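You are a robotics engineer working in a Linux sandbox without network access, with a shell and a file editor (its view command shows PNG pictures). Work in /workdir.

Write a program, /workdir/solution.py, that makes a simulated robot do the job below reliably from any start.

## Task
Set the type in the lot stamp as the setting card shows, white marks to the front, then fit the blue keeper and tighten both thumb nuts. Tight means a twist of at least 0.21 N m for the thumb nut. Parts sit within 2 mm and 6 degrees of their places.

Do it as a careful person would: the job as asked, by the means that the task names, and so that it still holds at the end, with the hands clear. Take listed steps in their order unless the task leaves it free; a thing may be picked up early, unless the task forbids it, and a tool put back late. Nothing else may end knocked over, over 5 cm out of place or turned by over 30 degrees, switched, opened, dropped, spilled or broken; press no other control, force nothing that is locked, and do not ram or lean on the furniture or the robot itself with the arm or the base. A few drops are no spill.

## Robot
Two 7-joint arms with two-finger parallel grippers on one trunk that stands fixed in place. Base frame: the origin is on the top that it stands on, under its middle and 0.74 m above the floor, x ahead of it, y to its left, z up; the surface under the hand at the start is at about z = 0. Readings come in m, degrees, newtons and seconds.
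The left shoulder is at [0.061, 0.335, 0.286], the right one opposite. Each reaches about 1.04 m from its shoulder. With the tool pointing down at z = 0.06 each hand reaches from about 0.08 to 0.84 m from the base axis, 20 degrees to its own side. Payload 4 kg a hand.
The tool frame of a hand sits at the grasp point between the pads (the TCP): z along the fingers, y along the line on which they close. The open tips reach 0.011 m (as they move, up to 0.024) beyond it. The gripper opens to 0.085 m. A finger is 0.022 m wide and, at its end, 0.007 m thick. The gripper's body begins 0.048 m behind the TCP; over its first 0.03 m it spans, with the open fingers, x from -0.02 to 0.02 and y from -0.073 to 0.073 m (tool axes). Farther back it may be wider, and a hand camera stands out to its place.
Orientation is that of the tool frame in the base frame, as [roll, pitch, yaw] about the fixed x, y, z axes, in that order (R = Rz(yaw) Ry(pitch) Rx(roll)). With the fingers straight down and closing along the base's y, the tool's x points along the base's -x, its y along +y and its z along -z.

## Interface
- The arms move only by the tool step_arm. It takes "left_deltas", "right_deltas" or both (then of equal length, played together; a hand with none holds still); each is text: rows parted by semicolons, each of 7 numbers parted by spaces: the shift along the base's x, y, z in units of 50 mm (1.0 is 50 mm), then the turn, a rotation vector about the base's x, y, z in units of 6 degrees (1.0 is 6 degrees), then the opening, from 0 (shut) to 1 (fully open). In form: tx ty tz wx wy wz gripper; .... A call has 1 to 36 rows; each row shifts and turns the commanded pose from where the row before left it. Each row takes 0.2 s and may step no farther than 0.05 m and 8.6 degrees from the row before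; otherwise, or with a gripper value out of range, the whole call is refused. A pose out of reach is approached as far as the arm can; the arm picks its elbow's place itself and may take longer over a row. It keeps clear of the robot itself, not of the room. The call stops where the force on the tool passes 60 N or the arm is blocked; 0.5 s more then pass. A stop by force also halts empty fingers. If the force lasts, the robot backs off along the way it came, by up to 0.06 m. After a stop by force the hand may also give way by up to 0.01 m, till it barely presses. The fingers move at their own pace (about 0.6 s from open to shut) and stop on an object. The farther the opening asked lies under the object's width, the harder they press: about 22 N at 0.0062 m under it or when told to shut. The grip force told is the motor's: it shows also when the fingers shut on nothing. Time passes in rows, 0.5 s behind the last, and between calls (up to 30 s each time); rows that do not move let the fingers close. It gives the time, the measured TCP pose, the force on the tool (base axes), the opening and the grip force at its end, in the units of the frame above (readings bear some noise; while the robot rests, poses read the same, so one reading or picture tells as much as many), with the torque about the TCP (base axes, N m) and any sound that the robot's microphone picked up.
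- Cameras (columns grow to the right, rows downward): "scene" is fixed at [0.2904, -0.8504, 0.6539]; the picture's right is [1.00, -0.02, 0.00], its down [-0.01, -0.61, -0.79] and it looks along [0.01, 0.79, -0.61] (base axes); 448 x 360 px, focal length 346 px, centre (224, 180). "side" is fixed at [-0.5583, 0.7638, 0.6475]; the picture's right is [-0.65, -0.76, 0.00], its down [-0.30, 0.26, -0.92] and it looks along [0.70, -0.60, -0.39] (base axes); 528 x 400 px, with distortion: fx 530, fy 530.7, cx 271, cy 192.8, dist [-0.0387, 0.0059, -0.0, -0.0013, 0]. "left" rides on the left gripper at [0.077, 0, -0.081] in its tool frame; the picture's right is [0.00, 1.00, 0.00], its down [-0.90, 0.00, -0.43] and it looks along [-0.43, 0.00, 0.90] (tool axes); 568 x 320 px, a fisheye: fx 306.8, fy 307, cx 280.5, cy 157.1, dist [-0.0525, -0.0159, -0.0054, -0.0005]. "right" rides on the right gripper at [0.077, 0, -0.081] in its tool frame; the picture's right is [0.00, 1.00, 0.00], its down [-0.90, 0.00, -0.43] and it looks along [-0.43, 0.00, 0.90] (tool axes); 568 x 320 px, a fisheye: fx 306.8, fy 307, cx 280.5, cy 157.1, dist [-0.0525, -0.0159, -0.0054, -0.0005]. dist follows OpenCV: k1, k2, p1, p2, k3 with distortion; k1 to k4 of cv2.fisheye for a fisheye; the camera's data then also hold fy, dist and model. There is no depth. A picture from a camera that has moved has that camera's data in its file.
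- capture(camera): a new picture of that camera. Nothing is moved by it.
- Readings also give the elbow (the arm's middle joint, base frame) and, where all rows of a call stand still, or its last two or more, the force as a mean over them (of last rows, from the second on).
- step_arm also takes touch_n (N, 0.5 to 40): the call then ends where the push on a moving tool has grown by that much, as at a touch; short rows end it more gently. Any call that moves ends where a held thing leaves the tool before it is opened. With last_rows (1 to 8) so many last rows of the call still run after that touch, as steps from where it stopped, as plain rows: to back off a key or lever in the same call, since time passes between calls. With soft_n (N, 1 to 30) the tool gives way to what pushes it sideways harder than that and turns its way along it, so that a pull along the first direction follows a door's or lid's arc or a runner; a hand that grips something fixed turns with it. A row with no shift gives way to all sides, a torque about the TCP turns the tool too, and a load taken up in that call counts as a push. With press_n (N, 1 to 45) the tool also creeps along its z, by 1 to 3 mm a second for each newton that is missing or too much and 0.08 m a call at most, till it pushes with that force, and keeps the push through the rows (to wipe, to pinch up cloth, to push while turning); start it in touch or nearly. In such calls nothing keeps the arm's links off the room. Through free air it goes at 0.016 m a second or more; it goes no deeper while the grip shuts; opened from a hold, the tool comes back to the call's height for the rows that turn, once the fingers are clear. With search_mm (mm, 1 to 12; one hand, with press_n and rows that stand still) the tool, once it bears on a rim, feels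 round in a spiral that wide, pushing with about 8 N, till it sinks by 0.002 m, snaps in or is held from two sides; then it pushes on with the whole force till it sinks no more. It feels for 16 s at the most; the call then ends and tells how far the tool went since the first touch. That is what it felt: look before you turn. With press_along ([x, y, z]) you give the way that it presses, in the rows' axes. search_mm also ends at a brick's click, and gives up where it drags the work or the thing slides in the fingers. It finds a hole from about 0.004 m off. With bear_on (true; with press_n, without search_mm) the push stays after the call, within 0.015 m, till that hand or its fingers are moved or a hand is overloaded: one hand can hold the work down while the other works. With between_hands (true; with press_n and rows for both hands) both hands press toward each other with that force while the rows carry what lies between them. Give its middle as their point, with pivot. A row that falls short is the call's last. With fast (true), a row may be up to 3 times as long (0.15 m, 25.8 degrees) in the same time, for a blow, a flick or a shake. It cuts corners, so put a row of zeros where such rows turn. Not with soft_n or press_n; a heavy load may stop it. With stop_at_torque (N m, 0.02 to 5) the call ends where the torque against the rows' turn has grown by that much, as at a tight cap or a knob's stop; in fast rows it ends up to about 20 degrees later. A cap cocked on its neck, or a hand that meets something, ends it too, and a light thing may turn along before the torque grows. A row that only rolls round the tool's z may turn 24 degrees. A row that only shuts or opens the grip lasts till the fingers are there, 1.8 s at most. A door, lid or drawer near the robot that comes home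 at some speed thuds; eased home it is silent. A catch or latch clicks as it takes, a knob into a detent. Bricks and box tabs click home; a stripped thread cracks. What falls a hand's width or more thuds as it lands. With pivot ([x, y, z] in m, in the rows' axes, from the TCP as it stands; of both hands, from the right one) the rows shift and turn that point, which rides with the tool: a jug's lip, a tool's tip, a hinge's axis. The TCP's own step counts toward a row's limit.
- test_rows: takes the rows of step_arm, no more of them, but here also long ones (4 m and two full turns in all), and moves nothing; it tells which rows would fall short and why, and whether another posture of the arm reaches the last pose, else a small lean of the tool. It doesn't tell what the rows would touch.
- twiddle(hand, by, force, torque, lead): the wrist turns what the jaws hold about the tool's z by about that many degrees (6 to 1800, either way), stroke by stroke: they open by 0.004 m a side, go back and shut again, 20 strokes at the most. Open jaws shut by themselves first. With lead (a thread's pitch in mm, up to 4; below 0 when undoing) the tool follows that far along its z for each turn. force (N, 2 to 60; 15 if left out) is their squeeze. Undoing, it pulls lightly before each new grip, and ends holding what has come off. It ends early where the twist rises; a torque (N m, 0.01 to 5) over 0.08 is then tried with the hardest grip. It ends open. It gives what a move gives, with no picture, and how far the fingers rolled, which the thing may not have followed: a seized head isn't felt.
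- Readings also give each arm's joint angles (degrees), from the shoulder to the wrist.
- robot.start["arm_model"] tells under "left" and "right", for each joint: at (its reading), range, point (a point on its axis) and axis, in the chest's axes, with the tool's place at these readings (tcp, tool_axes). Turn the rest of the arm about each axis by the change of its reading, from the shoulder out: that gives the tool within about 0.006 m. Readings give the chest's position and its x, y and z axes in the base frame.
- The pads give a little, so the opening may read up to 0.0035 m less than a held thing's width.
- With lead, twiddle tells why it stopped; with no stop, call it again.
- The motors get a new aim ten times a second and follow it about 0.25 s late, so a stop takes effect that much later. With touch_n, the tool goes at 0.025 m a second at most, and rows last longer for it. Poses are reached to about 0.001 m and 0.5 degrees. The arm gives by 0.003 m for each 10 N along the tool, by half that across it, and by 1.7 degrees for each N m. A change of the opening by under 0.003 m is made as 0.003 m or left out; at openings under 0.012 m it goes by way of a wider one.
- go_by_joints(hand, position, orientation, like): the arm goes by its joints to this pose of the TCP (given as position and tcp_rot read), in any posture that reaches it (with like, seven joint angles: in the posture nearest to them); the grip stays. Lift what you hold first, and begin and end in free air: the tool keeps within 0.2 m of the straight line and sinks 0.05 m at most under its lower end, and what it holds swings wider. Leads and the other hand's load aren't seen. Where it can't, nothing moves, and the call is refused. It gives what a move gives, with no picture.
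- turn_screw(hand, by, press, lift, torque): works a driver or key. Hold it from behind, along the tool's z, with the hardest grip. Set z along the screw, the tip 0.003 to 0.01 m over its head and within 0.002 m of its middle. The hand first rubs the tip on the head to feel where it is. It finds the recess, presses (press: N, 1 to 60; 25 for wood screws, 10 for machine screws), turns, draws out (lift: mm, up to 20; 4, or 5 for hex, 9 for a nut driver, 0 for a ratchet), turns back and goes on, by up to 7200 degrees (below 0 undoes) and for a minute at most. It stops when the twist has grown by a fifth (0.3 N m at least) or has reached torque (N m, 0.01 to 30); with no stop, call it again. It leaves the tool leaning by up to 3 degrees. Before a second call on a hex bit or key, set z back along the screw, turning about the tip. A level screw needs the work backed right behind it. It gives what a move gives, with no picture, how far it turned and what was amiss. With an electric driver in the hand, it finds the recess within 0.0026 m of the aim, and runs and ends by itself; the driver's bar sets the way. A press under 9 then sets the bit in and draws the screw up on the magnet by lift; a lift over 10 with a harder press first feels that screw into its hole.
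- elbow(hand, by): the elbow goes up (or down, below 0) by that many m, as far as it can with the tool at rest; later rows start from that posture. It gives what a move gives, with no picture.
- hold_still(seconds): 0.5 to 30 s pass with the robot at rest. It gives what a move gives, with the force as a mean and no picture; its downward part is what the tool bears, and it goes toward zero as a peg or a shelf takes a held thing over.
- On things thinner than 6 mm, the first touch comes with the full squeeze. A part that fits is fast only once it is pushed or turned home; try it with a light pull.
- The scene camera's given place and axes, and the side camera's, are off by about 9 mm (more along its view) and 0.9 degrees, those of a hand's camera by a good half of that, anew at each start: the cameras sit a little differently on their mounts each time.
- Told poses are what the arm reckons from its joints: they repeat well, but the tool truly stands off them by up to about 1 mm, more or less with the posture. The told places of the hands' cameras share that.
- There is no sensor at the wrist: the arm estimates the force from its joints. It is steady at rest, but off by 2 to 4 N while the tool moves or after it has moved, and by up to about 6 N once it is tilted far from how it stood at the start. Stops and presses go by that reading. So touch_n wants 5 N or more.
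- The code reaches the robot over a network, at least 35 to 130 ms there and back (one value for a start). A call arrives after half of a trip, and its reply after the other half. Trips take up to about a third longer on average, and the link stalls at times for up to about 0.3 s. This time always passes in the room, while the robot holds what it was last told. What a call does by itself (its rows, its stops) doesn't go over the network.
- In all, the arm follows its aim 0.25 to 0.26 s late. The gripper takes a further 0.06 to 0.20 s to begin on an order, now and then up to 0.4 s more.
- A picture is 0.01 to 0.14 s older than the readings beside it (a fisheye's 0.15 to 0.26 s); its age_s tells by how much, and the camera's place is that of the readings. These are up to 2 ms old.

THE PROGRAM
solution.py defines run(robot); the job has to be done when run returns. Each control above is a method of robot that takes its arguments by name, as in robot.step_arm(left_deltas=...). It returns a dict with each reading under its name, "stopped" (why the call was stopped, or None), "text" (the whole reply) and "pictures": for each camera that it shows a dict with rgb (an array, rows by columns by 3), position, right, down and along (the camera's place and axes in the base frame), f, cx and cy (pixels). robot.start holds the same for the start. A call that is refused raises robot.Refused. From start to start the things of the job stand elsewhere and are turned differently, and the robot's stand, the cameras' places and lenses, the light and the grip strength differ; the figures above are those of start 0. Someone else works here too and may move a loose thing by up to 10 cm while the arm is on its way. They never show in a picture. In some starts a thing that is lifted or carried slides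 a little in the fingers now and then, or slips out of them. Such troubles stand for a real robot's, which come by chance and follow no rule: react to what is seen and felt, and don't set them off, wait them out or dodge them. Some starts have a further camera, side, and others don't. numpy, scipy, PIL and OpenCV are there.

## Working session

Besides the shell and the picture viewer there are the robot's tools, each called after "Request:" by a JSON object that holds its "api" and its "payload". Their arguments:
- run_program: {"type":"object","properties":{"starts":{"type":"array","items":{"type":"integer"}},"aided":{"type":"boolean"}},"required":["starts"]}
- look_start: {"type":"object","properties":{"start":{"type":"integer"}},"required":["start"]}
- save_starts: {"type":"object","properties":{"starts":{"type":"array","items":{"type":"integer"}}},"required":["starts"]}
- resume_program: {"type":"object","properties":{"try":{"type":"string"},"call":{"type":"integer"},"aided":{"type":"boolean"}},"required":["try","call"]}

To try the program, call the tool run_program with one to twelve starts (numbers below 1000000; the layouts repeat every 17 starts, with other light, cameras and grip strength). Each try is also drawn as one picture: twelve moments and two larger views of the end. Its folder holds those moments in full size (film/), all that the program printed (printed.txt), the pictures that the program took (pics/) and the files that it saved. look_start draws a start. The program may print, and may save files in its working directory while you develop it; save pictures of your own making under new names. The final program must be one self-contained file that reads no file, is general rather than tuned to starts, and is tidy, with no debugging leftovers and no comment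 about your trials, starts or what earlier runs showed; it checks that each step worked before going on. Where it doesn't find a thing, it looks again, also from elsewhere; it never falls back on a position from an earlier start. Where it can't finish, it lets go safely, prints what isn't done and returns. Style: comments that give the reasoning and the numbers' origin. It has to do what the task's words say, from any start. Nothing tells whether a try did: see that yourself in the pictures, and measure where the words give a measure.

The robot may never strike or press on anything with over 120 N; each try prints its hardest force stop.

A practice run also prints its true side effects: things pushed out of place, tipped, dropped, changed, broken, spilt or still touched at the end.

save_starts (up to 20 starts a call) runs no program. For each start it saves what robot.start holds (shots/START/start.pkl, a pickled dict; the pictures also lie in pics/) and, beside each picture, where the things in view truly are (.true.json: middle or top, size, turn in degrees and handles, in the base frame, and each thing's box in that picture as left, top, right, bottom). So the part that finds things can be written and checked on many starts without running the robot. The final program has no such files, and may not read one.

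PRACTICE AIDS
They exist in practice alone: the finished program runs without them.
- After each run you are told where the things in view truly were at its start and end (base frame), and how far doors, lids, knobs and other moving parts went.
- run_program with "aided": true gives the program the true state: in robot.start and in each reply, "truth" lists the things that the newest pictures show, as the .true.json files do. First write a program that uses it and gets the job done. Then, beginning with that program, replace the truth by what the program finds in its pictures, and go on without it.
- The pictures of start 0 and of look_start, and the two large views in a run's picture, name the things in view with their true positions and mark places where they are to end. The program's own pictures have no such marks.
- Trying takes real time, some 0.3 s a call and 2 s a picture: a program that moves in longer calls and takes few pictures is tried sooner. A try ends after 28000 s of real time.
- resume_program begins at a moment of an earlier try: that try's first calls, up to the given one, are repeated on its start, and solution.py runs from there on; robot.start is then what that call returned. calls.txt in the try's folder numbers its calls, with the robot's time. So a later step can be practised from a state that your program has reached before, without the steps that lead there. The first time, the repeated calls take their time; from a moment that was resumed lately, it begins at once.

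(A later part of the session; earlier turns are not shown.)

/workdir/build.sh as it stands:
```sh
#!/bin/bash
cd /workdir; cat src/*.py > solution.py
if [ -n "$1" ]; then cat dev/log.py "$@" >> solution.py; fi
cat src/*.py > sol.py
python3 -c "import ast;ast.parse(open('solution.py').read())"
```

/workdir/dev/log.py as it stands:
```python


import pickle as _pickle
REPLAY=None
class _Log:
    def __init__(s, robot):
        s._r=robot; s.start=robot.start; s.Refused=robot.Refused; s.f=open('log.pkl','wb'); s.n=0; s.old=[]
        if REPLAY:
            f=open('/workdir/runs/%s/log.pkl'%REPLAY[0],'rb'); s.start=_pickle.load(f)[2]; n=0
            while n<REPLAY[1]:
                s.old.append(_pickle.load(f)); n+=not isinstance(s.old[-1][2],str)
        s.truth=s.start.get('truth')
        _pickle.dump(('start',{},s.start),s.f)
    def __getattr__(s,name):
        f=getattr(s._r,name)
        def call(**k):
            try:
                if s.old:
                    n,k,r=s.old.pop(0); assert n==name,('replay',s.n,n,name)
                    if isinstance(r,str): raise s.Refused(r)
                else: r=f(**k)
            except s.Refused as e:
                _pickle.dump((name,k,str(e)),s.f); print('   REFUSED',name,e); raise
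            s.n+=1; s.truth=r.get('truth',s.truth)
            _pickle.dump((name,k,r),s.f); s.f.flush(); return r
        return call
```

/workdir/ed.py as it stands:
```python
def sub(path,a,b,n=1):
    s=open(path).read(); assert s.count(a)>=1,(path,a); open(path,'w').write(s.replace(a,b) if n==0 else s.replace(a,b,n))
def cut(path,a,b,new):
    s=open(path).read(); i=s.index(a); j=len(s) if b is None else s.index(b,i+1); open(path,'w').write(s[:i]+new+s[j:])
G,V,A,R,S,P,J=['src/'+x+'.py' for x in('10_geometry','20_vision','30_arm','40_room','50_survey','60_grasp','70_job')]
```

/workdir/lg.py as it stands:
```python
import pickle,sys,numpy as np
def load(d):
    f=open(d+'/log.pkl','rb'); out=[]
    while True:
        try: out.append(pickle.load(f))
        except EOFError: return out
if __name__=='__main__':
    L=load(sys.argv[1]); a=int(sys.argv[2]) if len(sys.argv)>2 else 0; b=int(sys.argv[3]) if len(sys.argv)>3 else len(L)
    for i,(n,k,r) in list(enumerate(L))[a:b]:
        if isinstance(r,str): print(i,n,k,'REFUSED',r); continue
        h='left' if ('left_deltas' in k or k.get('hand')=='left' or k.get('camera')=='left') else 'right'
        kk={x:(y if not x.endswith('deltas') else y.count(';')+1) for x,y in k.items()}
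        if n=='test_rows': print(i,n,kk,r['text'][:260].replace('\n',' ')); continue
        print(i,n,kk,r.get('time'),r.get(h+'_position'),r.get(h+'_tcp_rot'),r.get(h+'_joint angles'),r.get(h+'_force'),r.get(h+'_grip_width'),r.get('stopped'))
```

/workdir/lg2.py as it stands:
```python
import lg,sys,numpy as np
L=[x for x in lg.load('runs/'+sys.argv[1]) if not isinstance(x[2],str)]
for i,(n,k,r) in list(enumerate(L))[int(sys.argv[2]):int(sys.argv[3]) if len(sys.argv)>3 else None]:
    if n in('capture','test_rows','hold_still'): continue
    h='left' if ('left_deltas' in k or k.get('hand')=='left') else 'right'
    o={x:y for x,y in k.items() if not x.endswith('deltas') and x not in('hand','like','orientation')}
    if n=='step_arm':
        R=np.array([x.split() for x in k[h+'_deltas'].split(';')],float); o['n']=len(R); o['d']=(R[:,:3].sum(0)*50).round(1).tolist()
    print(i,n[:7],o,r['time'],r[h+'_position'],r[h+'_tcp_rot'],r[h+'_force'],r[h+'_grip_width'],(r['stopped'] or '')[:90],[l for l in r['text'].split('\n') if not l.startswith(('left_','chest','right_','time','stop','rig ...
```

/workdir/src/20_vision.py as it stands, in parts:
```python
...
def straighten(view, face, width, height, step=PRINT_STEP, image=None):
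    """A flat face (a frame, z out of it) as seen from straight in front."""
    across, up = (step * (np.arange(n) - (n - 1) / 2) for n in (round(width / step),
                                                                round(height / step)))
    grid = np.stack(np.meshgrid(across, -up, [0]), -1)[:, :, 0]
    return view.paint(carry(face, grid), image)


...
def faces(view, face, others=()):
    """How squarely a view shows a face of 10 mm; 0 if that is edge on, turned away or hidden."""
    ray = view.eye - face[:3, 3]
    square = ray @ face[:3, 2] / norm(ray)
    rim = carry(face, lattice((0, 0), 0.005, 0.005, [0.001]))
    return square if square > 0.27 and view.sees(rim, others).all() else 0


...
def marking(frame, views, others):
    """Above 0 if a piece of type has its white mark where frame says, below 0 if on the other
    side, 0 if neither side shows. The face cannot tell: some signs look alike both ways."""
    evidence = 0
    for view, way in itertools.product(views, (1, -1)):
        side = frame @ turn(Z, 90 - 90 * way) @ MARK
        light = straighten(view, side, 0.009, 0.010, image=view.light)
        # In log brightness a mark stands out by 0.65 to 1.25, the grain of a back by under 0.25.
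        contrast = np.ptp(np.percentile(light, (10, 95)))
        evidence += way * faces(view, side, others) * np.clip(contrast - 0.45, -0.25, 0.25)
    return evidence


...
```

```bash
cd /workdir && cat > e.py <<'E'
from ed import *
sub(V,'''        light = straighten(view, side, 0.009, 0.010, image=view.light)
        # In log brightness a mark stands out by 0.65 to 1.25, the grain of a back by under 0.25.
        contrast = np.ptp(np.percentile(light, (10, 95)))
        evidence += way * faces(view, side, others) * np.clip(contrast - 0.45, -0.25, 0.25)
''','''        mark, ground = (straighten(view, side, *size, image=view.light)
                        for size in ((0.009, 0.010), (0.013, 0.013)))
        # In log brightness a mark stands out by 0.6 to 1.8, the grain of a back by about 0.25.
        contrast = np.percentile(mark, 95) - np.percentile(ground, 10)
        evidence += way * faces(view, side, others) * np.clip(contrast - 0.55, -0.25, 0.25)
''')
E
python3 e.py; ./build.sh dev/trace.py; cat > sm.sh <<'E'
#!/bin/bash
# short summary of a batch
for r in runs/$1*; do echo "== $r"; grep -E "scores|survey|>>>|wiggle|DETOUR|find_front" $r/trace.txt | grep -v "stamp is set" | sed -E 's/scores \[[^]]*\]//' | cut -c1-150; grep -E "calibrate|check_row" $r/trace.txt | awk '/calibrate/{printf "%s %s ",$4,$7} /check_row/{m=9;for(i=4;i<=NF;i++)if($i<m)m=$i; printf "marks>=%s",m} END{print ""}'; grep twiddle $r/trace.txt | sed -E 's/.*twiddle \(([0-9.]*), ([0-9.]*), ([0-9.-]*),.*\)( the)?.*/\2:\3\4/; s/ the/!/; s/\.0//g; s/0\.//' | tr '\n' ' '; echo; done
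E
chmod +x sm.sh; ./sm.sh 036_start2
```

```text
== runs/036_start21
 167.1 #98 find_front (-384.2 -79.8 8.0|-2.3 0.0) 0.07 False
 188.6 #105 find_front (-342.2 -79.9 8.0|-0.5 0.0) 0.05 False
 192.7 #109 find_front (-299.5 -80.0 8.0|3.7 0.0) 0.08 False
 192.7 #109 find_front (-257.7 -79.3 8.0|0.1 0.0) 0.08 False
 192.7 #109 find_front (-216.1 -79.3 8.0|1.1 0.0) 0.07 False
 202.0 #117  margins [0.08 0.17 0.11 0.14 0.15 0.2  0.11 0.13 0.15 0.05]
 296.7 #157 survey 1KRG_3452_7P
left 0.97 right 0.90 marks>=0.01
15:900 15:890  975.1 #508 call left twiddle (np.float64(317.7248934596471), 15, 318, [0.3246, 0.1419, 0852])   999.4 #512 call left twiddle (np.float64(240), 15, 53, [0.3246, 0.142, 0857])! twist at the wrist rose to the torque asked for 35:2! 35:60 35:60 35:1! 15:890 15:900 1258 #563 call left twiddle (np.float64(344.9825849573125), 0.15, 345, [0.3242, -0.1017, 085])  1275.2 #567 call left twiddle (np.float64(240), 15, 31, [0.3239, -0.102, 085])! twist at the wrist rose to the torque asked for 35:60 35:60 35:2! 35:60 35:60 35:23! 
== runs/036_start28
 168.1 #102  margins [0.12 0.25 0.1  0.14 0.21 0.2  0.21 0.24 0.26 0.08]
 257.2 #145 survey 1KRG_3452_7P
 399.1 #244 next_move == pocket 5 spacer left 2/60 DETOUR
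 623.8 #401 wiggle 0.0014 (59.6 0.1 19.7|-0.0 0.1)
1026.3 #537 next_move == the right thumb nut thumb nut left 15/15 DETOUR
left 0.99 right 0.93 marks>=0.10
15:890 15:900  962.8 #517 call left twiddle (np.float64(535.6929803453652), 15, 371, [0.3751, -0078, 0843])! twist at the wrist rose to the torque asked for 35:60 35:1! 35:60 35:1! 15:870 15:900 1273.9 #586 call left twiddle (np.float64(547.3890647978457), 15, 399, [0.3757, -0.2517, 0849])! twist at the wrist rose to the torque asked for 35:1! 35:60 35:1! 
```

Request:
{"api": "run_program", "payload": {"starts": [22,23,24,26,29,30,31,32]}}

```text
start 22: the program ran to its end; ended at 1320 s after 605 calls; force stops 0; side effects: none; picture: runs/037_start22/film.png
truly, at the start (base frame, m): letter p type middle [0.405, -0.388, 0.027], turned -90.0 degrees; figure seven type middle [0.405, 0.254, 0.027], turned -90.0 degrees; brass spacer middle [0.371, -0.448, 0.017], turned -30.0 degrees; figure two type middle [0.295, 0.212, 0.027], turned -90.0 degrees; figure five type middle [0.295, 0.086, 0.027], turned -90.0 degrees; figure four type middle [0.295, 0.128, 0.027], turned -90.0 degrees; figure three type middle [0.295, 0.17, 0.027], turned -90.0 degrees; brass spacer middle [0.214, -0.314, 0.017], turned -148.0 degrees; letter g type middle [0.405, 0.128, 0.027], turned -90.0 degrees; letter r type middle [0.405, -0.43, 0.027], turned -90.0 degrees; letter k type middle [0.405, -0.346, 0.027], turned -90.0 degrees; figure one type middle [0.295, 0.254, 0.027], turned -90.0 degrees; keeper plate middle [0.263, -0.09, 0.004], turned -77.0 degrees; thumb nut middle [0.313, -0.3, 0.008], turned -66.0 degrees; thumb nut middle [0.32, -0.444, 0.008], turned -31.0 degrees; setting card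 middle [0.564, -0.029, 0.133], turned -84.0 degrees
truly, at the end (base frame, m): letter p type middle [0.375, -0.223, 0.039], turned -89.0 degrees; figure seven type middle [0.375, -0.206, 0.039], turned -90.0 degrees; brass spacer middle [0.375, -0.104, 0.037], turned -90.0 degrees; figure two type middle [0.375, -0.172, 0.039], turned -91.0 degrees; figure five type middle [0.375, -0.155, 0.039], turned -90.0 degrees; figure four type middle [0.375, -0.138, 0.039], turned -90.0 degrees; figure three type middle [0.375, -0.121, 0.039], turned -90.0 degrees; brass spacer middle [0.375, -0.189, 0.037], turned 90.0 degrees; letter g type middle [0.375, -0.087, 0.039], turned -90.0 degrees; letter r type middle [0.375, -0.07, 0.039], turned -90.0 degrees; letter k type middle [0.375, -0.053, 0.039], turned -90.0 degrees; figure one type middle [0.375, -0.036, 0.039], turned -90.0 degrees; keeper plate middle [0.375, -0.13, 0.05], turned 90.0 degrees; thumb nut middle [0.375, -0.008, 0.062], turned -156.0 degrees; thumb nut middle [0.375, -0.252, 0.062], turned -137.0 degrees; type chase middle [0.375, -0.13, 0.033], turned -90.0 degrees
Trying again for the left thumb nut: the fingers did not close on the thumb nut.
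The stamp is set, the keeper is on and both nuts are tight.

start 23: the program ran to its end; ended at 1748 s after 1075 calls; force stops 0; side effects: none; picture: runs/037_start23/film.png
truly, at the start (base frame, m): letter p type middle [0.405, -0.338, 0.027], turned -90.0 degrees; figure seven type middle [0.405, 0.304, 0.027], turned -90.0 degrees; brass spacer middle [0.482, -0.084, 0.017], turned -50.0 degrees; figure two type middle [0.295, 0.262, 0.027], turned -90.0 degrees; figure five type middle [0.295, 0.136, 0.027], turned -90.0 degrees; figure four type middle [0.295, 0.178, 0.027], turned -90.0 degrees; figure three type middle [0.295, 0.22, 0.027], turned -90.0 degrees; brass spacer middle [0.354, -0.323, 0.017], turned 102.0 degrees; letter g type middle [0.405, 0.178, 0.027], turned -90.0 degrees; letter r type middle [0.405, -0.38, 0.027], turned -90.0 degrees; letter k type middle [0.405, -0.296, 0.027], turned -90.0 degrees; figure one type middle [0.295, 0.304, 0.027], turned -90.0 degrees; keeper plate middle [0.246, -0.075, 0.004], turned -67.0 degrees; thumb nut middle [0.227, -0.248, 0.008], turned -115.0 degrees; thumb nut middle [0.215, -0.355, 0.008], turned -67.0 degrees; letter j type middle [0.405, 0.136, 0.027], turned -90.0 degrees
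truly, at the end (base frame, m): letter p type middle [0.375, -0.173, 0.039], turned -90.0 degrees; figure seven type middle [0.375, -0.156, 0.039], turned -90.0 degrees; brass spacer middle [0.375, -0.14, 0.037], turned 90.0 degrees; figure two type middle [0.375, -0.122, 0.039], turned -90.0 degrees; figure five type middle [0.375, -0.106, 0.039], turned -90.0 degrees; figure four type middle [0.375, -0.088, 0.039], turned -90.0 degrees; figure three type middle [0.375, -0.071, 0.039], turned -90.0 degrees; brass spacer middle [0.375, -0.055, 0.037], turned -90.0 degrees; letter g type middle [0.375, -0.037, 0.039], turned -90.0 degrees; letter r type middle [0.375, -0.02, 0.039], turned -90.0 degrees; letter k type middle [0.375, -0.003, 0.039], turned -90.0 degrees; figure one type middle [0.375, 0.013, 0.039], turned -90.0 degrees; keeper plate middle [0.375, -0.08, 0.05], turned 90.0 degrees; thumb nut middle [0.375, 0.042, 0.062], turned 135.0 degrees; thumb nut middle [0.326, 0.353, 0.014], turned 92.0 degrees; letter c type middle [0.405, 0.262, 0.027], turned -90.0 degrees
Trying again for pocket 12: the piece of type has slipped.
Trying again for the right thumb nut: the left arm finds no way to [ 0.212 -0.347  0.125].
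Trying again for the right thumb nut: the left arm finds no way to [ 0.212 -0.347  0.125].
Trying again for the right thumb nut: the left arm finds no way to [ 0.207 -0.35   0.125].
Trying again for the right thumb nut: the left arm finds no way to [ 0.206 -0.35   0.125].
Trying again for the right thumb nut: the left arm finds no way to [ 0.206 -0.351  0.125].
Trying again for the right thumb nut: the left arm finds no way to [ 0.206 -0.351  0.125].
Trying again for the right thumb nut: the left arm finds no way to [ 0.206 -0.351  0.125].
Trying again for the right thumb nut: the right arm finds no way to [ 0.267 -0.116  0.15 ].
Trying again for the right thumb nut: there is no way to take the thumb nut.
Trying again for the right thumb nut: there is no way to take the thumb nut.
Trying again for the right thumb nut: there is no way to take the thumb nut.
Trying again for the right thumb nut: there is no way to take the thumb nut.
Stopped, because the thumb nut could not be fitted. Not done: the right thumb nut.

start 24: the program ran to its end; ended at 1220 s after 549 calls; force stops 0; side effects: none; picture: runs/037_start24/film.png
truly, at the start (base frame, m): letter p type middle [0.405, -0.288, 0.027], turned -90.0 degrees; figure seven type middle [0.405, 0.354, 0.027], turned -90.0 degrees; brass spacer middle [0.218, -0.293, 0.017], turned -141.0 degrees; figure two type middle [0.295, 0.312, 0.027], turned -90.0 degrees; figure five type middle [0.295, 0.186, 0.027], turned -90.0 degrees; figure four type middle [0.295, 0.228, 0.027], turned -90.0 degrees; figure three type middle [0.295, 0.27, 0.027], turned -90.0 degrees; brass spacer middle [0.257, -0.175, 0.017], turned -28.0 degrees; letter g type middle [0.405, 0.228, 0.027], turned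 -90.0 degrees; letter r type middle [0.405, -0.33, 0.027], turned -90.0 degrees; letter k type middle [0.405, -0.246, 0.027], turned -90.0 degrees; figure one type middle [0.295, 0.354, 0.027], turned -90.0 degrees; keeper plate middle [0.205, 0.002, 0.004], turned 101.0 degrees; thumb nut middle [0.279, -0.247, 0.008], turned 124.0 degrees; thumb nut middle [0.341, -0.286, 0.008], turned -63.0 degrees; setting card middle [0.564, 0.051, 0.133], turned -96.0 degrees
truly, at the end (base frame, m): letter p type middle [0.375, -0.123, 0.039], turned -90.0 degrees; figure seven type middle [0.375, -0.106, 0.039], turned -90.0 degrees; brass spacer middle [0.375, -0.005, 0.037], turned 90.0 degrees; figure two type middle [0.375, -0.072, 0.039], turned -91.0 degrees; figure five type middle [0.375, -0.055, 0.039], turned -90.0 degrees; figure four type middle [0.375, -0.038, 0.039], turned -90.0 degrees; figure three type middle [0.375, -0.021, 0.039], turned -90.0 degrees; brass spacer middle [0.375, -0.09, 0.037], turned 90.0 degrees; letter g type middle [0.375, 0.013, 0.039], turned -90.0 degrees; letter r type middle [0.375, 0.03, 0.039], turned -90.0 degrees; letter k type middle [0.375, 0.047, 0.039], turned -90.0 degrees; figure one type middle [0.375, 0.064, 0.039], turned -90.0 degrees; keeper plate middle [0.375, -0.031, 0.05], turned -90.0 degrees; thumb nut middle [0.375, -0.152, 0.062], turned 5.0 degrees; thumb nut middle [0.375, 0.092, 0.062], turned 179.0 degrees; type chase middle [0.375, -0.03, 0.033], turned -90.0 degrees
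The stamp is set, the keeper is on and both nuts are tight.

start 26: the program ran to its end; ended at 377 s after 239 calls; force stops 0; side effects: none; picture: runs/037_start26/film.png
truly, at the start (base frame, m): letter p type middle [0.405, -0.238, 0.027], turned -90.0 degrees; figure seven type middle [0.405, 0.404, 0.027], turned -90.0 degrees; brass spacer middle [0.443, 0.013, 0.017], turned 113.0 degrees; figure two type middle [0.295, 0.362, 0.027], turned -90.0 degrees; figure five type middle [0.295, 0.236, 0.027], turned -90.0 degrees; figure four type middle [0.295, 0.278, 0.027], turned -90.0 degrees; figure three type middle [0.295, 0.32, 0.027], turned -90.0 degrees; brass spacer middle [0.284, -0.151, 0.017], turned 125.0 degrees; letter g type middle [0.405, 0.278, 0.027], turned -90.0 degrees; letter r type middle [0.405, -0.28, 0.027], turned -90.0 degrees; letter k type middle [0.405, -0.196, 0.027], turned -90.0 degrees; figure one type middle [0.295, 0.404, 0.027], turned -90.0 degrees; keeper plate middle [0.207, 0.044, 0.004], turned -70.0 degrees; thumb nut middle [0.234, -0.19, 0.008], turned -114.0 degrees; thumb nut middle [0.264, -0.269, 0.008], turned -61.0 degrees; setting card middle [0.619, -0.093, 0.133], turned -94.0 degrees
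truly, at the end (base frame, m): letter p type middle [0.405, -0.238, 0.027], turned -90.0 degrees; figure seven type middle [0.405, 0.404, 0.027], turned -90.0 degrees; brass spacer middle [0.443, 0.013, 0.017], turned 113.0 degrees; figure two type middle [0.295, 0.362, 0.027], turned -90.0 degrees; figure five type middle [0.295, 0.236, 0.027], turned -90.0 degrees; figure four type middle [0.295, 0.278, 0.027], turned -90.0 degrees; figure three type middle [0.295, 0.32, 0.027], turned -90.0 degrees; brass spacer middle [0.284, -0.151, 0.017], turned 125.0 degrees; letter g type middle [0.405, 0.278, 0.027], turned -90.0 degrees; letter r type middle [0.405, -0.28, 0.027], turned -90.0 degrees; letter k type middle [0.405, -0.196, 0.027], turned -90.0 degrees; figure one type middle [0.295, 0.404, 0.027], turned -90.0 degrees; keeper plate middle [0.207, 0.044, 0.004], turned -70.0 degrees; thumb nut middle [0.234, -0.19, 0.008], turned -114.0 degrees; thumb nut middle [0.264, -0.269, 0.008], turned -61.0 degrees; letter c type middle [0.405, 0.362, 0.027], turned -90.0 degrees
   REFUSED go_by_joints it found no way there; nothing moved
   REFUSED go_by_joints it found no way there; nothing moved
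   REFUSED go_by_joints it found no way there; nothing moved
Stopped, because cannot find all the type that the card asks for. Not done: pocket 1, pocket 2, pocket 3, pocket 4, pocket 5, pocket 6, pocket 7, pocket 8, pocket 9, pocket 10, pocket 11, pocket 12, the keeper, the left thumb nut, the right thumb nut.

start 29: the program ran to its end; ended at 912 s after 551 calls; force stops 0; side effects: none; picture: runs/037_start29/film.png
truly, at the start (base frame, m): letter p type middle [0.355, -0.388, 0.027], turned -90.0 degrees; figure seven type middle [0.355, 0.254, 0.027], turned -90.0 degrees; brass spacer middle [0.448, -0.362, 0.017], turned -30.0 degrees; figure two type middle [0.245, 0.212, 0.027], turned -90.0 degrees; figure five type middle [0.245, 0.086, 0.027], turned -90.0 degrees; figure four type middle [0.245, 0.128, 0.027], turned -90.0 degrees; figure three type middle [0.245, 0.17, 0.027], turned -90.0 degrees; brass spacer middle [0.289, -0.546, 0.017], turned 105.0 degrees; letter g type middle [0.355, 0.128, 0.027], turned -90.0 degrees; letter r type middle [0.355, -0.43, 0.027], turned -90.0 degrees; letter k type middle [0.355, -0.346, 0.027], turned -90.0 degrees; figure one type middle [0.245, 0.254, 0.027], turned -90.0 degrees; keeper plate middle [0.165, -0.11, 0.004], turned -71.0 degrees; thumb nut middle [0.141, -0.287, 0.008], turned -118.0 degrees; thumb nut middle [0.217, -0.463, 0.008], turned -82.0 degrees; setting card middle [0.569, -0.12, 0.133], turned -93.0 degrees
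truly, at the end (base frame, m): letter p type middle [0.355, -0.388, 0.027], turned -90.0 degrees; figure seven type middle [0.225, -0.009, 0.01], turned -89.0 degrees; brass spacer middle [0.325, -0.104, 0.037], turned 90.0 degrees; figure two type middle [0.325, -0.172, 0.039], turned -90.0 degrees; figure five type middle [0.325, -0.155, 0.039], turned -90.0 degrees; figure four type middle [0.325, -0.139, 0.039], turned -90.0 degrees; figure three type middle [0.325, -0.121, 0.039], turned -90.0 degrees; brass spacer middle [0.325, -0.189, 0.037], turned -90.0 degrees; letter g type middle [0.325, -0.088, 0.039], turned -90.0 degrees; letter r type middle [0.325, -0.07, 0.039], turned -90.0 degrees; letter k type middle [0.325, -0.053, 0.039], turned -90.0 degrees; figure one type middle [0.325, -0.036, 0.039], turned -89.0 degrees; keeper plate middle [0.165, -0.11, 0.004], turned -71.0 degrees; thumb nut middle [0.141, -0.287, 0.008], turned -118.0 degrees; thumb nut middle [0.217, -0.463, 0.008], turned -82.0 degrees; letter j type middle [0.355, 0.086, 0.027], turned -90.0 degrees
Trying again for pocket 11: the piece of type has slipped out of the fingers.
Trying again for pocket 11: there is no way to take the piece of type.
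Trying again for pocket 11: there is no way to take the piece of type.
Trying again for pocket 11: there is no way to take the piece of type.
Trying again for pocket 11: there is no way to take the piece of type.
Trying again for pocket 11: there is no way to take the piece of type.
Trying again for pocket 11: there is no way to take the piece of type.
Trying again for pocket 11: there is no way to take the piece of type.
Trying again for pocket 11: there is no way to take the piece of type.
Trying again for pocket 11: there is no way to take the piece of type.
Trying again for pocket 11: there is no way to take the piece of type.
Stopped, because the piece of type could not be fitted. Not done: pocket 11, pocket 12, the keeper, the left thumb nut, the right thumb nut.

start 30: the program ran to its end; ended at 1328 s after 570 calls; force stops 0; side effects: none; picture: runs/037_start30/film.png
truly, at the start (base frame, m): letter p type middle [0.405, -0.388, 0.027], turned -90.0 degrees; figure seven type middle [0.405, 0.254, 0.027], turned -90.0 degrees; brass spacer middle [0.568, -0.451, 0.017], turned 98.0 degrees; figure two type middle [0.295, 0.212, 0.027], turned -90.0 degrees; figure five type middle [0.295, 0.086, 0.027], turned -90.0 degrees; figure four type middle [0.295, 0.128, 0.027], turned -90.0 degrees; figure three type middle [0.295, 0.17, 0.027], turned -90.0 degrees; brass spacer middle [0.494, -0.364, 0.017], turned -160.0 degrees; letter g type middle [0.405, 0.128, 0.027], turned -90.0 degrees; letter r type middle [0.405, -0.43, 0.027], turned -90.0 degrees; letter k type middle [0.405, -0.346, 0.027], turned -90.0 degrees; figure one type middle [0.295, 0.254, 0.027], turned -90.0 degrees; keeper plate middle [0.164, -0.148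, 0.004], turned -46.0 degrees; thumb nut middle [0.28, -0.293, 0.008], turned -86.0 degrees; thumb nut middle [0.323, -0.485, 0.008], turned 126.0 degrees; setting card middle [0.596, -0.081, 0.133], turned -100.0 degrees
truly, at the end (base frame, m): letter p type middle [0.375, -0.223, 0.039], turned -90.0 degrees; figure seven type middle [0.375, -0.206, 0.039], turned -89.0 degrees; brass spacer middle [0.375, -0.19, 0.037], turned -90.0 degrees; figure two type middle [0.375, -0.172, 0.039], turned -90.0 degrees; figure five type middle [0.375, -0.155, 0.039], turned -90.0 degrees; figure four type middle [0.375, -0.138, 0.039], turned -90.0 degrees; figure three type middle [0.375, -0.122, 0.039], turned -89.0 degrees; brass spacer middle [0.375, -0.105, 0.037], turned -89.0 degrees; letter g type middle [0.375, -0.087, 0.039], turned -89.0 degrees; letter r type middle [0.375, -0.07, 0.039], turned -91.0 degrees; letter k type middle [0.375, -0.053, 0.039], turned -90.0 degrees; figure one type middle [0.375, -0.036, 0.039], turned -89.0 degrees; keeper plate middle [0.375, -0.13, 0.05], turned 90.0 degrees; thumb nut middle [0.375, -0.252, 0.062], turned 159.0 degrees; thumb nut middle [0.375, -0.008, 0.062], turned 17.0 degrees; type chase middle [0.375, -0.13, 0.033], turned -90.0 degrees
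The stamp is set, the keeper is on and both nuts are tight.

start 31: the program ran to its end; ended at 1393 s after 694 calls; force stops 0; side effects: none; picture: runs/037_start31/film.png
truly, at the start (base frame, m): letter p type middle [0.405, -0.288, 0.027], turned -90.0 degrees; figure seven type middle [0.405, 0.354, 0.027], turned -90.0 degrees; brass spacer middle [0.237, -0.438, 0.017], turned -35.0 degrees; figure two type middle [0.295, 0.312, 0.027], turned -90.0 degrees; figure five type middle [0.295, 0.186, 0.027], turned -90.0 degrees; figure four type middle [0.295, 0.228, 0.027], turned -90.0 degrees; figure three type middle [0.295, 0.27, 0.027], turned -90.0 degrees; brass spacer middle [0.282, -0.07, 0.017], turned -8.0 degrees; letter g type middle [0.405, 0.228, 0.027], turned -90.0 degrees; letter r type middle [0.405, -0.33, 0.027], turned -90.0 degrees; letter k type middle [0.405, -0.246, 0.027], turned -90.0 degrees; figure one type middle [0.295, 0.354, 0.027], turned -90.0 degrees; keeper plate middle [0.186, 0.062, 0.004], turned -81.0 degrees; thumb nut middle [0.295, -0.182, 0.008], turned 19.0 degrees; thumb nut middle [0.16, -0.265, 0.008], turned -158.0 degrees; type chase middle [0.375, -0.03, 0.033], turned -90.0 degrees
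truly, at the end (base frame, m): letter p type middle [0.375, -0.123, 0.039], turned -90.0 degrees; figure seven type middle [0.375, -0.107, 0.039], turned -90.0 degrees; brass spacer middle [0.375, -0.09, 0.037], turned -90.0 degrees; figure two type middle [0.375, -0.072, 0.039], turned -90.0 degrees; figure five type middle [0.375, -0.056, 0.039], turned -90.0 degrees; figure four type middle [0.375, -0.038, 0.039], turned -90.0 degrees; figure three type middle [0.375, -0.022, 0.039], turned -90.0 degrees; brass spacer middle [0.375, -0.005, 0.037], turned 90.0 degrees; letter g type middle [0.375, 0.013, 0.039], turned -89.0 degrees; letter r type middle [0.375, 0.03, 0.039], turned -90.0 degrees; letter k type middle [0.375, 0.047, 0.039], turned -91.0 degrees; figure one type middle [0.375, 0.063, 0.039], turned -90.0 degrees; keeper plate middle [0.375, -0.03, 0.05], turned 90.0 degrees; thumb nut middle [0.375, -0.152, 0.062], turned -99.0 degrees; thumb nut middle [0.375, 0.092, 0.062], turned 84.0 degrees; type chase middle [0.375, -0.03, 0.033], turned -90.0 degrees
   REFUSED go_by_joints it found no way there; nothing moved
   REFUSED go_by_joints it found no way there; nothing moved
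   REFUSED go_by_joints it found no way there; nothing moved
Trying again for pocket 9: the piece of type has slipped out of the fingers.
   REFUSED go_by_joints it found no way there; nothing moved
   REFUSED go_by_joints it found no way there; nothing moved
Trying again for pocket 9: the right arm finds no way to [0.133 0.01  0.15 ].
Trying again for the right thumb nut: the thumb nut has slipped out of the fingers.
The stamp is set, the keeper is on and both nuts are tight.

start 32: the program ran to its end; ended at 1770 s after 856 calls; force stops 0; side effects: none; picture: runs/037_start32/film.png
truly, at the start (base frame, m): letter p type middle [0.405, -0.288, 0.027], turned -90.0 degrees; figure seven type middle [0.405, 0.354, 0.027], turned -90.0 degrees; brass spacer middle [0.214, -0.26, 0.017], turned -127.0 degrees; figure two type middle [0.295, 0.312, 0.027], turned -90.0 degrees; figure five type middle [0.295, 0.186, 0.027], turned -90.0 degrees; figure four type middle [0.295, 0.228, 0.027], turned -90.0 degrees; figure three type middle [0.295, 0.27, 0.027], turned -90.0 degrees; brass spacer middle [0.368, -0.533, 0.017], turned 165.0 degrees; letter g type middle [0.405, 0.228, 0.027], turned -90.0 degrees; letter r type middle [0.405, -0.33, 0.027], turned -90.0 degrees; letter k type middle [0.405, -0.246, 0.027], turned -90.0 degrees; figure one type middle [0.295, 0.354, 0.027], turned -90.0 degrees; keeper plate middle [0.209, -0.014, 0.004], turned 97.0 degrees; thumb nut middle [0.309, -0.23, 0.008], turned -116.0 degrees; thumb nut middle [0.317, -0.35, 0.008], turned 173.0 degrees; letter j type middle [0.405, 0.186, 0.027], turned -90.0 degrees
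truly, at the end (base frame, m): letter p type middle [0.375, -0.123, 0.039], turned -90.0 degrees; figure seven type middle [0.375, -0.106, 0.039], turned -90.0 degrees; brass spacer middle [0.375, -0.004, 0.037], turned 90.0 degrees; figure two type middle [0.375, -0.072, 0.039], turned -90.0 degrees; figure five type middle [0.375, -0.055, 0.039], turned -90.0 degrees; figure four type middle [0.375, -0.038, 0.039], turned -90.0 degrees; figure three type middle [0.375, -0.021, 0.039], turned -90.0 degrees; brass spacer middle [0.375, -0.09, 0.037], turned -90.0 degrees; letter g type middle [0.375, 0.013, 0.039], turned -90.0 degrees; letter r type middle [0.375, 0.03, 0.039], turned -89.0 degrees; letter k type middle [0.375, 0.047, 0.039], turned -90.0 degrees; figure one type middle [0.375, 0.064, 0.039], turned -90.0 degrees; keeper plate middle [0.375, -0.029, 0.05], turned -90.0 degrees; thumb nut middle [0.375, 0.092, 0.062], turned 130.0 degrees; thumb nut middle [0.375, -0.152, 0.062], turned 54.0 degrees; type chase middle [0.375, -0.03, 0.033], turned -90.0 degrees
Trying again for pocket 6: the piece of type has slipped out of the fingers.
Trying again for pocket 6: the piece of type has slipped out of the fingers.
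Trying again for pocket 10: the spacer has slipped out of the fingers.
Trying again for pocket 10: the spacer is not in its place.
Trying again for the left thumb nut: the fingers did not close on the thumb nut.
Trying again for the right thumb nut: the thumb nut has slipped out of the fingers.
The stamp is set, the keeper is on and both nuts are tight.
```

```bash
cd /workdir; sed -i 's/k\[.by.\],k\[.torque.\]/round(float(k["by"])),k["torque"]/' dev/trace.py; cat runs/037_start26/trace.txt | cut -c1-200; echo; python3 lg2.py 037_start26 60 125 | cut -c1-230
```

```text
   4.1 #5 find_chase (array([0.372, 0.02 ]), -90)
  10.9 #11 look_down [0.   0.12 0.  ]
  16.6 #15 look_down [-0.25 -0.08  0.  ]
  21.7 #19 look_down [ 0.  -0.2  0. ]
  26.3 #23 look_down [ 0.3  -0.08  0.  ]
  62.5 #43 calibrate left n=4 sup 0.96 [ 4.3  4.3 -5.9]
  95.3 #62 calibrate right n=8 sup 0.92 [ 4.4  1.6 -6.1]
 109.4 #67 find_keeper (-24.4 -168.0 -0.1|-159.7 0.0)
 138.5 #84 call right go_by_joints  
 152.1 #96 scores [0.76 0.64 0.39 0.7  0.85 0.49 0.52 0.48 0.64 0.75 0.88 0.75] margins [0.02 0.01 0.01 0.02 0.   0.01 0.01 0.   0.01 0.   0.01 0.  ]
 162.3 #99 call right go_by_joints  
 167.2 #103 look_down [0.35 0.12 0.  ]
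 167.2 #103 scores [0.76 0.64 0.39 0.7  0.85 0.49 0.52 0.48 0.64 0.75 0.88 0.75] margins [0.02 0.01 0.01 0.02 0.   0.01 0.01 0.   0.01 0.   0.01 0.  ]
 181.1 #110 look_down [-0.35  0.12  0.  ]
 181.1 #110 scores [0.76 0.64 0.39 0.7  0.85 0.49 0.52 0.48 0.64 0.75 0.88 0.75] margins [0.02 0.01 0.01 0.02 0.   0.01 0.01 0.   0.01 0.   0.01 0.  ]
 186.4 #116 call left elbow  
 197.7 #124 call left go_by_joints  
 217.2 #137 look_down [ 0.4  -0.25  0.  ]
 217.2 #137 scores [0.76 0.64 0.39 0.7  0.85 0.49 0.52 0.48 0.64 0.75 0.88 0.75] margins [0.02 0.01 0.01 0.02 0.   0.01 0.01 0.   0.01 0.   0.01 0.  ]
 233.9 #144 >>>    REFUSED go_by_joints it found no way there; nothing moved
 233.9 #144 call TROUBLE go_by_joints was refused: it found no way there; nothing moved
 247.1 #150 look_down [-0.4  -0.25  0.  ]
 247.1 #150 scores [0.76 0.64 0.39 0.7  0.85 0.49 0.52 0.48 0.64 0.75 0.88 0.75] margins [0.02 0.01 0.01 0.02 0.   0.01 0.01 0.   0.01 0.   0.01 0.  ]
 261.3 #156 look_down [0.   0.12 0.  ]
 261.3 #156 scores [0.76 0.64 0.39 0.7  0.85 0.49 0.52 0.48 0.64 0.75 0.88 0.75] margins [0.02 0.01 0.01 0.02 0.   0.01 0.01 0.   0.01 0.   0.01 0.  ]
 267.6 #160 look_down [-0.25 -0.08  0.  ]
 267.6 #160 scores [0.76 0.64 0.39 0.7  0.85 0.49 0.52 0.48 0.64 0.75 0.88 0.75] margins [0.02 0.01 0.01 0.02 0.   0.01 0.01 0.   0.01 0.   0.01 0.  ]
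 273.6 #164 look_down [ 0.  -0.2  0. ]
 273.6 #164 scores [0.76 0.64 0.39 0.7  0.85 0.49 0.52 0.48 0.64 0.75 0.88 0.75] margins [0.02 0.01 0.01 0.02 0.   0.01 0.01 0.   0.01 0.   0.01 0.  ]
 280.1 #168 look_down [ 0.3  -0.08  0.  ]
 280.1 #168 scores [0.76 0.64 0.39 0.7  0.85 0.49 0.52 0.48 0.64 0.75 0.88 0.75] margins [0.02 0.01 0.01 0.02 0.   0.01 0.01 0.   0.01 0.   0.01 0.  ]
 304.7 #176 look_down [0.35 0.12 0.  ]
 304.7 #176 scores [0.76 0.64 0.39 0.7  0.85 0.49 0.52 0.48 0.64 0.75 0.88 0.75] margins [0.02 0.01 0.01 0.02 0.   0.01 0.01 0.   0.01 0.   0.01 0.  ]
 315.0 #182 look_down [-0.35  0.12  0.  ]
 315.0 #182 scores [0.76 0.64 0.39 0.7  0.85 0.49 0.52 0.48 0.64 0.75 0.88 0.75] margins [0.02 0.01 0.01 0.02 0.   0.01 0.01 0.   0.01 0.   0.01 0.  ]
 319.4 #188 call left elbow  
 328.8 #196 call left go_by_joints  
 344.5 #216 >>>    REFUSED go_by_joints it found no way there; nothing moved
 344.5 #216 call TROUBLE go_by_joints was refused: it found no way there; nothing moved
 351.3 #220 look_down [ 0.4  -0.25  0.  ]
 351.3 #220 scores [0.76 0.64 0.39 0.7  0.85 0.49 0.52 0.48 0.64 0.75 0.88 0.75] margins [0.02 0.01 0.01 0.02 0.   0.01 0.01 0.   0.01 0.   0.01 0.  ]
 361.7 #226 >>>    REFUSED go_by_joints it found no way there; nothing moved
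 361.7 #226 call TROUBLE go_by_joints was refused: it found no way there; nothing moved
 372.2 #232 look_down [-0.4  -0.25  0.  ]
 372.2 #232 scores [0.76 0.64 0.39 0.7  0.85 0.49 0.52 0.48 0.64 0.75 0.88 0.75] margins [0.02 0.01 0.01 0.02 0.   0.01 0.01 0.   0.01 0.   0.01 0.  ]
 372.2 #232 survey TROUBLE cannot find all the type that the card asks for
 372.2 #232 >>> Stopped, because cannot find all the type that the card asks for. Not done: pocket 1, pocket 2, pocket 3, pocket 4, pocket 5, pocket 6, pocket 7, pocket 8, pocket 9, pocket 10, pocket 
 375.0 #233 free_hand 
 376.5 #235 free_hand 

60 step_ar {'n': 10, 'd': [-2.9, 20.3, -0.1]} 94.2 [0.3743, 0.0235, 0.1595] [-179.9, -0.1, -89.9] [-0.1, -0.3, -0.4] 0.0852  
64 step_ar {'n': 36, 'd': [112.5, -95.1, 109.6]} 105.7 [0.4864, -0.0726, 0.2686] [180.0, 12.2, 128.8] [0.0, -0.3, -1.2] 0.0852  
65 step_ar {'n': 10, 'd': [22.7, -28.0, 25.8]} 108.3 [0.5092, -0.1011, 0.294] [-179.7, 14.9, -179.9] [-1.6, -0.5, -1.2] 0.0852  
69 step_ar {'n': 11, 'd': [-110.2, -178.5, -161.5]} 113.3 [0.3988, -0.2789, 0.1322] [180.0, 12.2, -179.9] [-0.3, 0.1, -1.3] 0.0852  
73 step_ar {'n': 8, 'd': [38.0, 0.1, 14.2]} 116.9 [0.4362, -0.2787, 0.1462] [179.9, -12.0, -179.9] [0.4, 0.6, 0.6] 0.0852  
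77 step_ar {'n': 10, 'd': [-146.4, 146.3, -0.2]} 120.9 [0.26, 0.6769, 0.3609] [180.0, -0.1, 14.6] [-1.3, -1.1, 0.0] 0.0852  
79 step_ar {'n': 24, 'd': [-60.3, 600.3, -17.9]} 126.3 [0.3766, 0.321, 0.1284] [-179.9, 25.1, -179.9] [-1.2, -1.3, -1.7] 0.0852  
83 step_ar {'n': 24, 'd': [-112.3, -284.3, 231.1]} 133.5 [0.2644, 0.037, 0.3599] [-179.9, 0.2, -179.7] [-0.1, 0.7, -0.6] 0.0852  
84 go_by_j {'position': [0.2643459098029393, 0.03709008247941953, 0.36005402008422316]} 138.5 [0.264, 0.0369, 0.3595] [-180.0, -0.2, 90.1] [-0.4, -0.5, 0.3] 0.0852  
86 step_ar {'n': 13, 'd': [141.5, 253.2, -212.3]} 141.8 [0.4057, 0.2902, 0.1479] [180.0, -11.7, 90.2] [-0.1, 0.3, -0.7] 0.0852  
90 step_ar {'n': 19, 'd': [-117.6, 31.1, -14.4]} 147.6 [0.288, 0.3214, 0.1338] [-179.8, 12.2, -179.9] [-0.4, -1.2, -0.6] 0.0852  
94 step_ar {'n': 6, 'd': [13.9, -0.0, 17.9]} 151.0 [0.3021, 0.3218, 0.1513] [179.9, 0.0, -179.9] [-0.3, -0.2, 0.0] 0.0852  
98 step_ar {'n': 22, 'd': [-37.6, -284.3, 208.8]} 159.8 [0.2639, 0.0371, 0.3598] [179.9, 0.0, -179.9] [0.0, 1.0, -0.3] 0.0852  
99 go_by_j {'position': [0.2643459098029393, 0.03709008247941953, 0.36005402008422316]} 162.3 [0.264, 0.0367, 0.3598] [-180.0, 0.0, -179.9] [-0.6, -0.2, -0.7] 0.0852  
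101 step_ar {'n': 15, 'd': [191.3, -365.2, -22.0]} 166.0 [0.4553, -0.3281, 0.3383] [179.8, -4.8, 179.9] [0.2, 0.8, -0.8] 0.0852  
105 step_ar {'n': 10, 'd': [-48.7, -201.7, 22.0]} 171.7 [0.4068, -0.5297, 0.3602] [-179.7, 0.1, 150.0] [-0.4, 0.5, 0.5] 0.0852  
107 step_ar {'n': 34, 'd': [193.7, -305.4, -21.8]} 179.2 [0.4542, 0.3716, 0.3404] [179.8, -4.9, -179.8] [1.0, 0.1, -1.5] 0.0852  
108 step_ar {'n': 1, 'd': [-0.5, -0.5, -2.1]} 179.9 [0.4532, 0.3713, 0.3377] [-179.7, -4.9, 179.8] [1.0, -0.4, -0.2] 0.0852  
116 elbow {'by': 0.3} 186.4 [0.4535, 0.3705, 0.3385] [-179.9, -5.1, 179.8] [-0.8, -0.8, 1.3] 0.0852  ['left hand out of reach, approached as far as the arm can: row 1']
123 step_ar {'n': 26, 'd': [-169.2, -395.6, 21.6]} 193.2 [0.2843, -0.0248, 0.3604] [-180.0, 0.0, 180.0] [-0.2, -0.8, -1.9] 0.0852  
124 go_by_j {'position': [0.2842524102537723, -0.025076689668752428, 0.36005927810663624]} 197.7 [0.2844, -0.0248, 0.3598] [179.9, 0.1, -90.0] [1.1, 0.3, -1.2] 0.0852  
```

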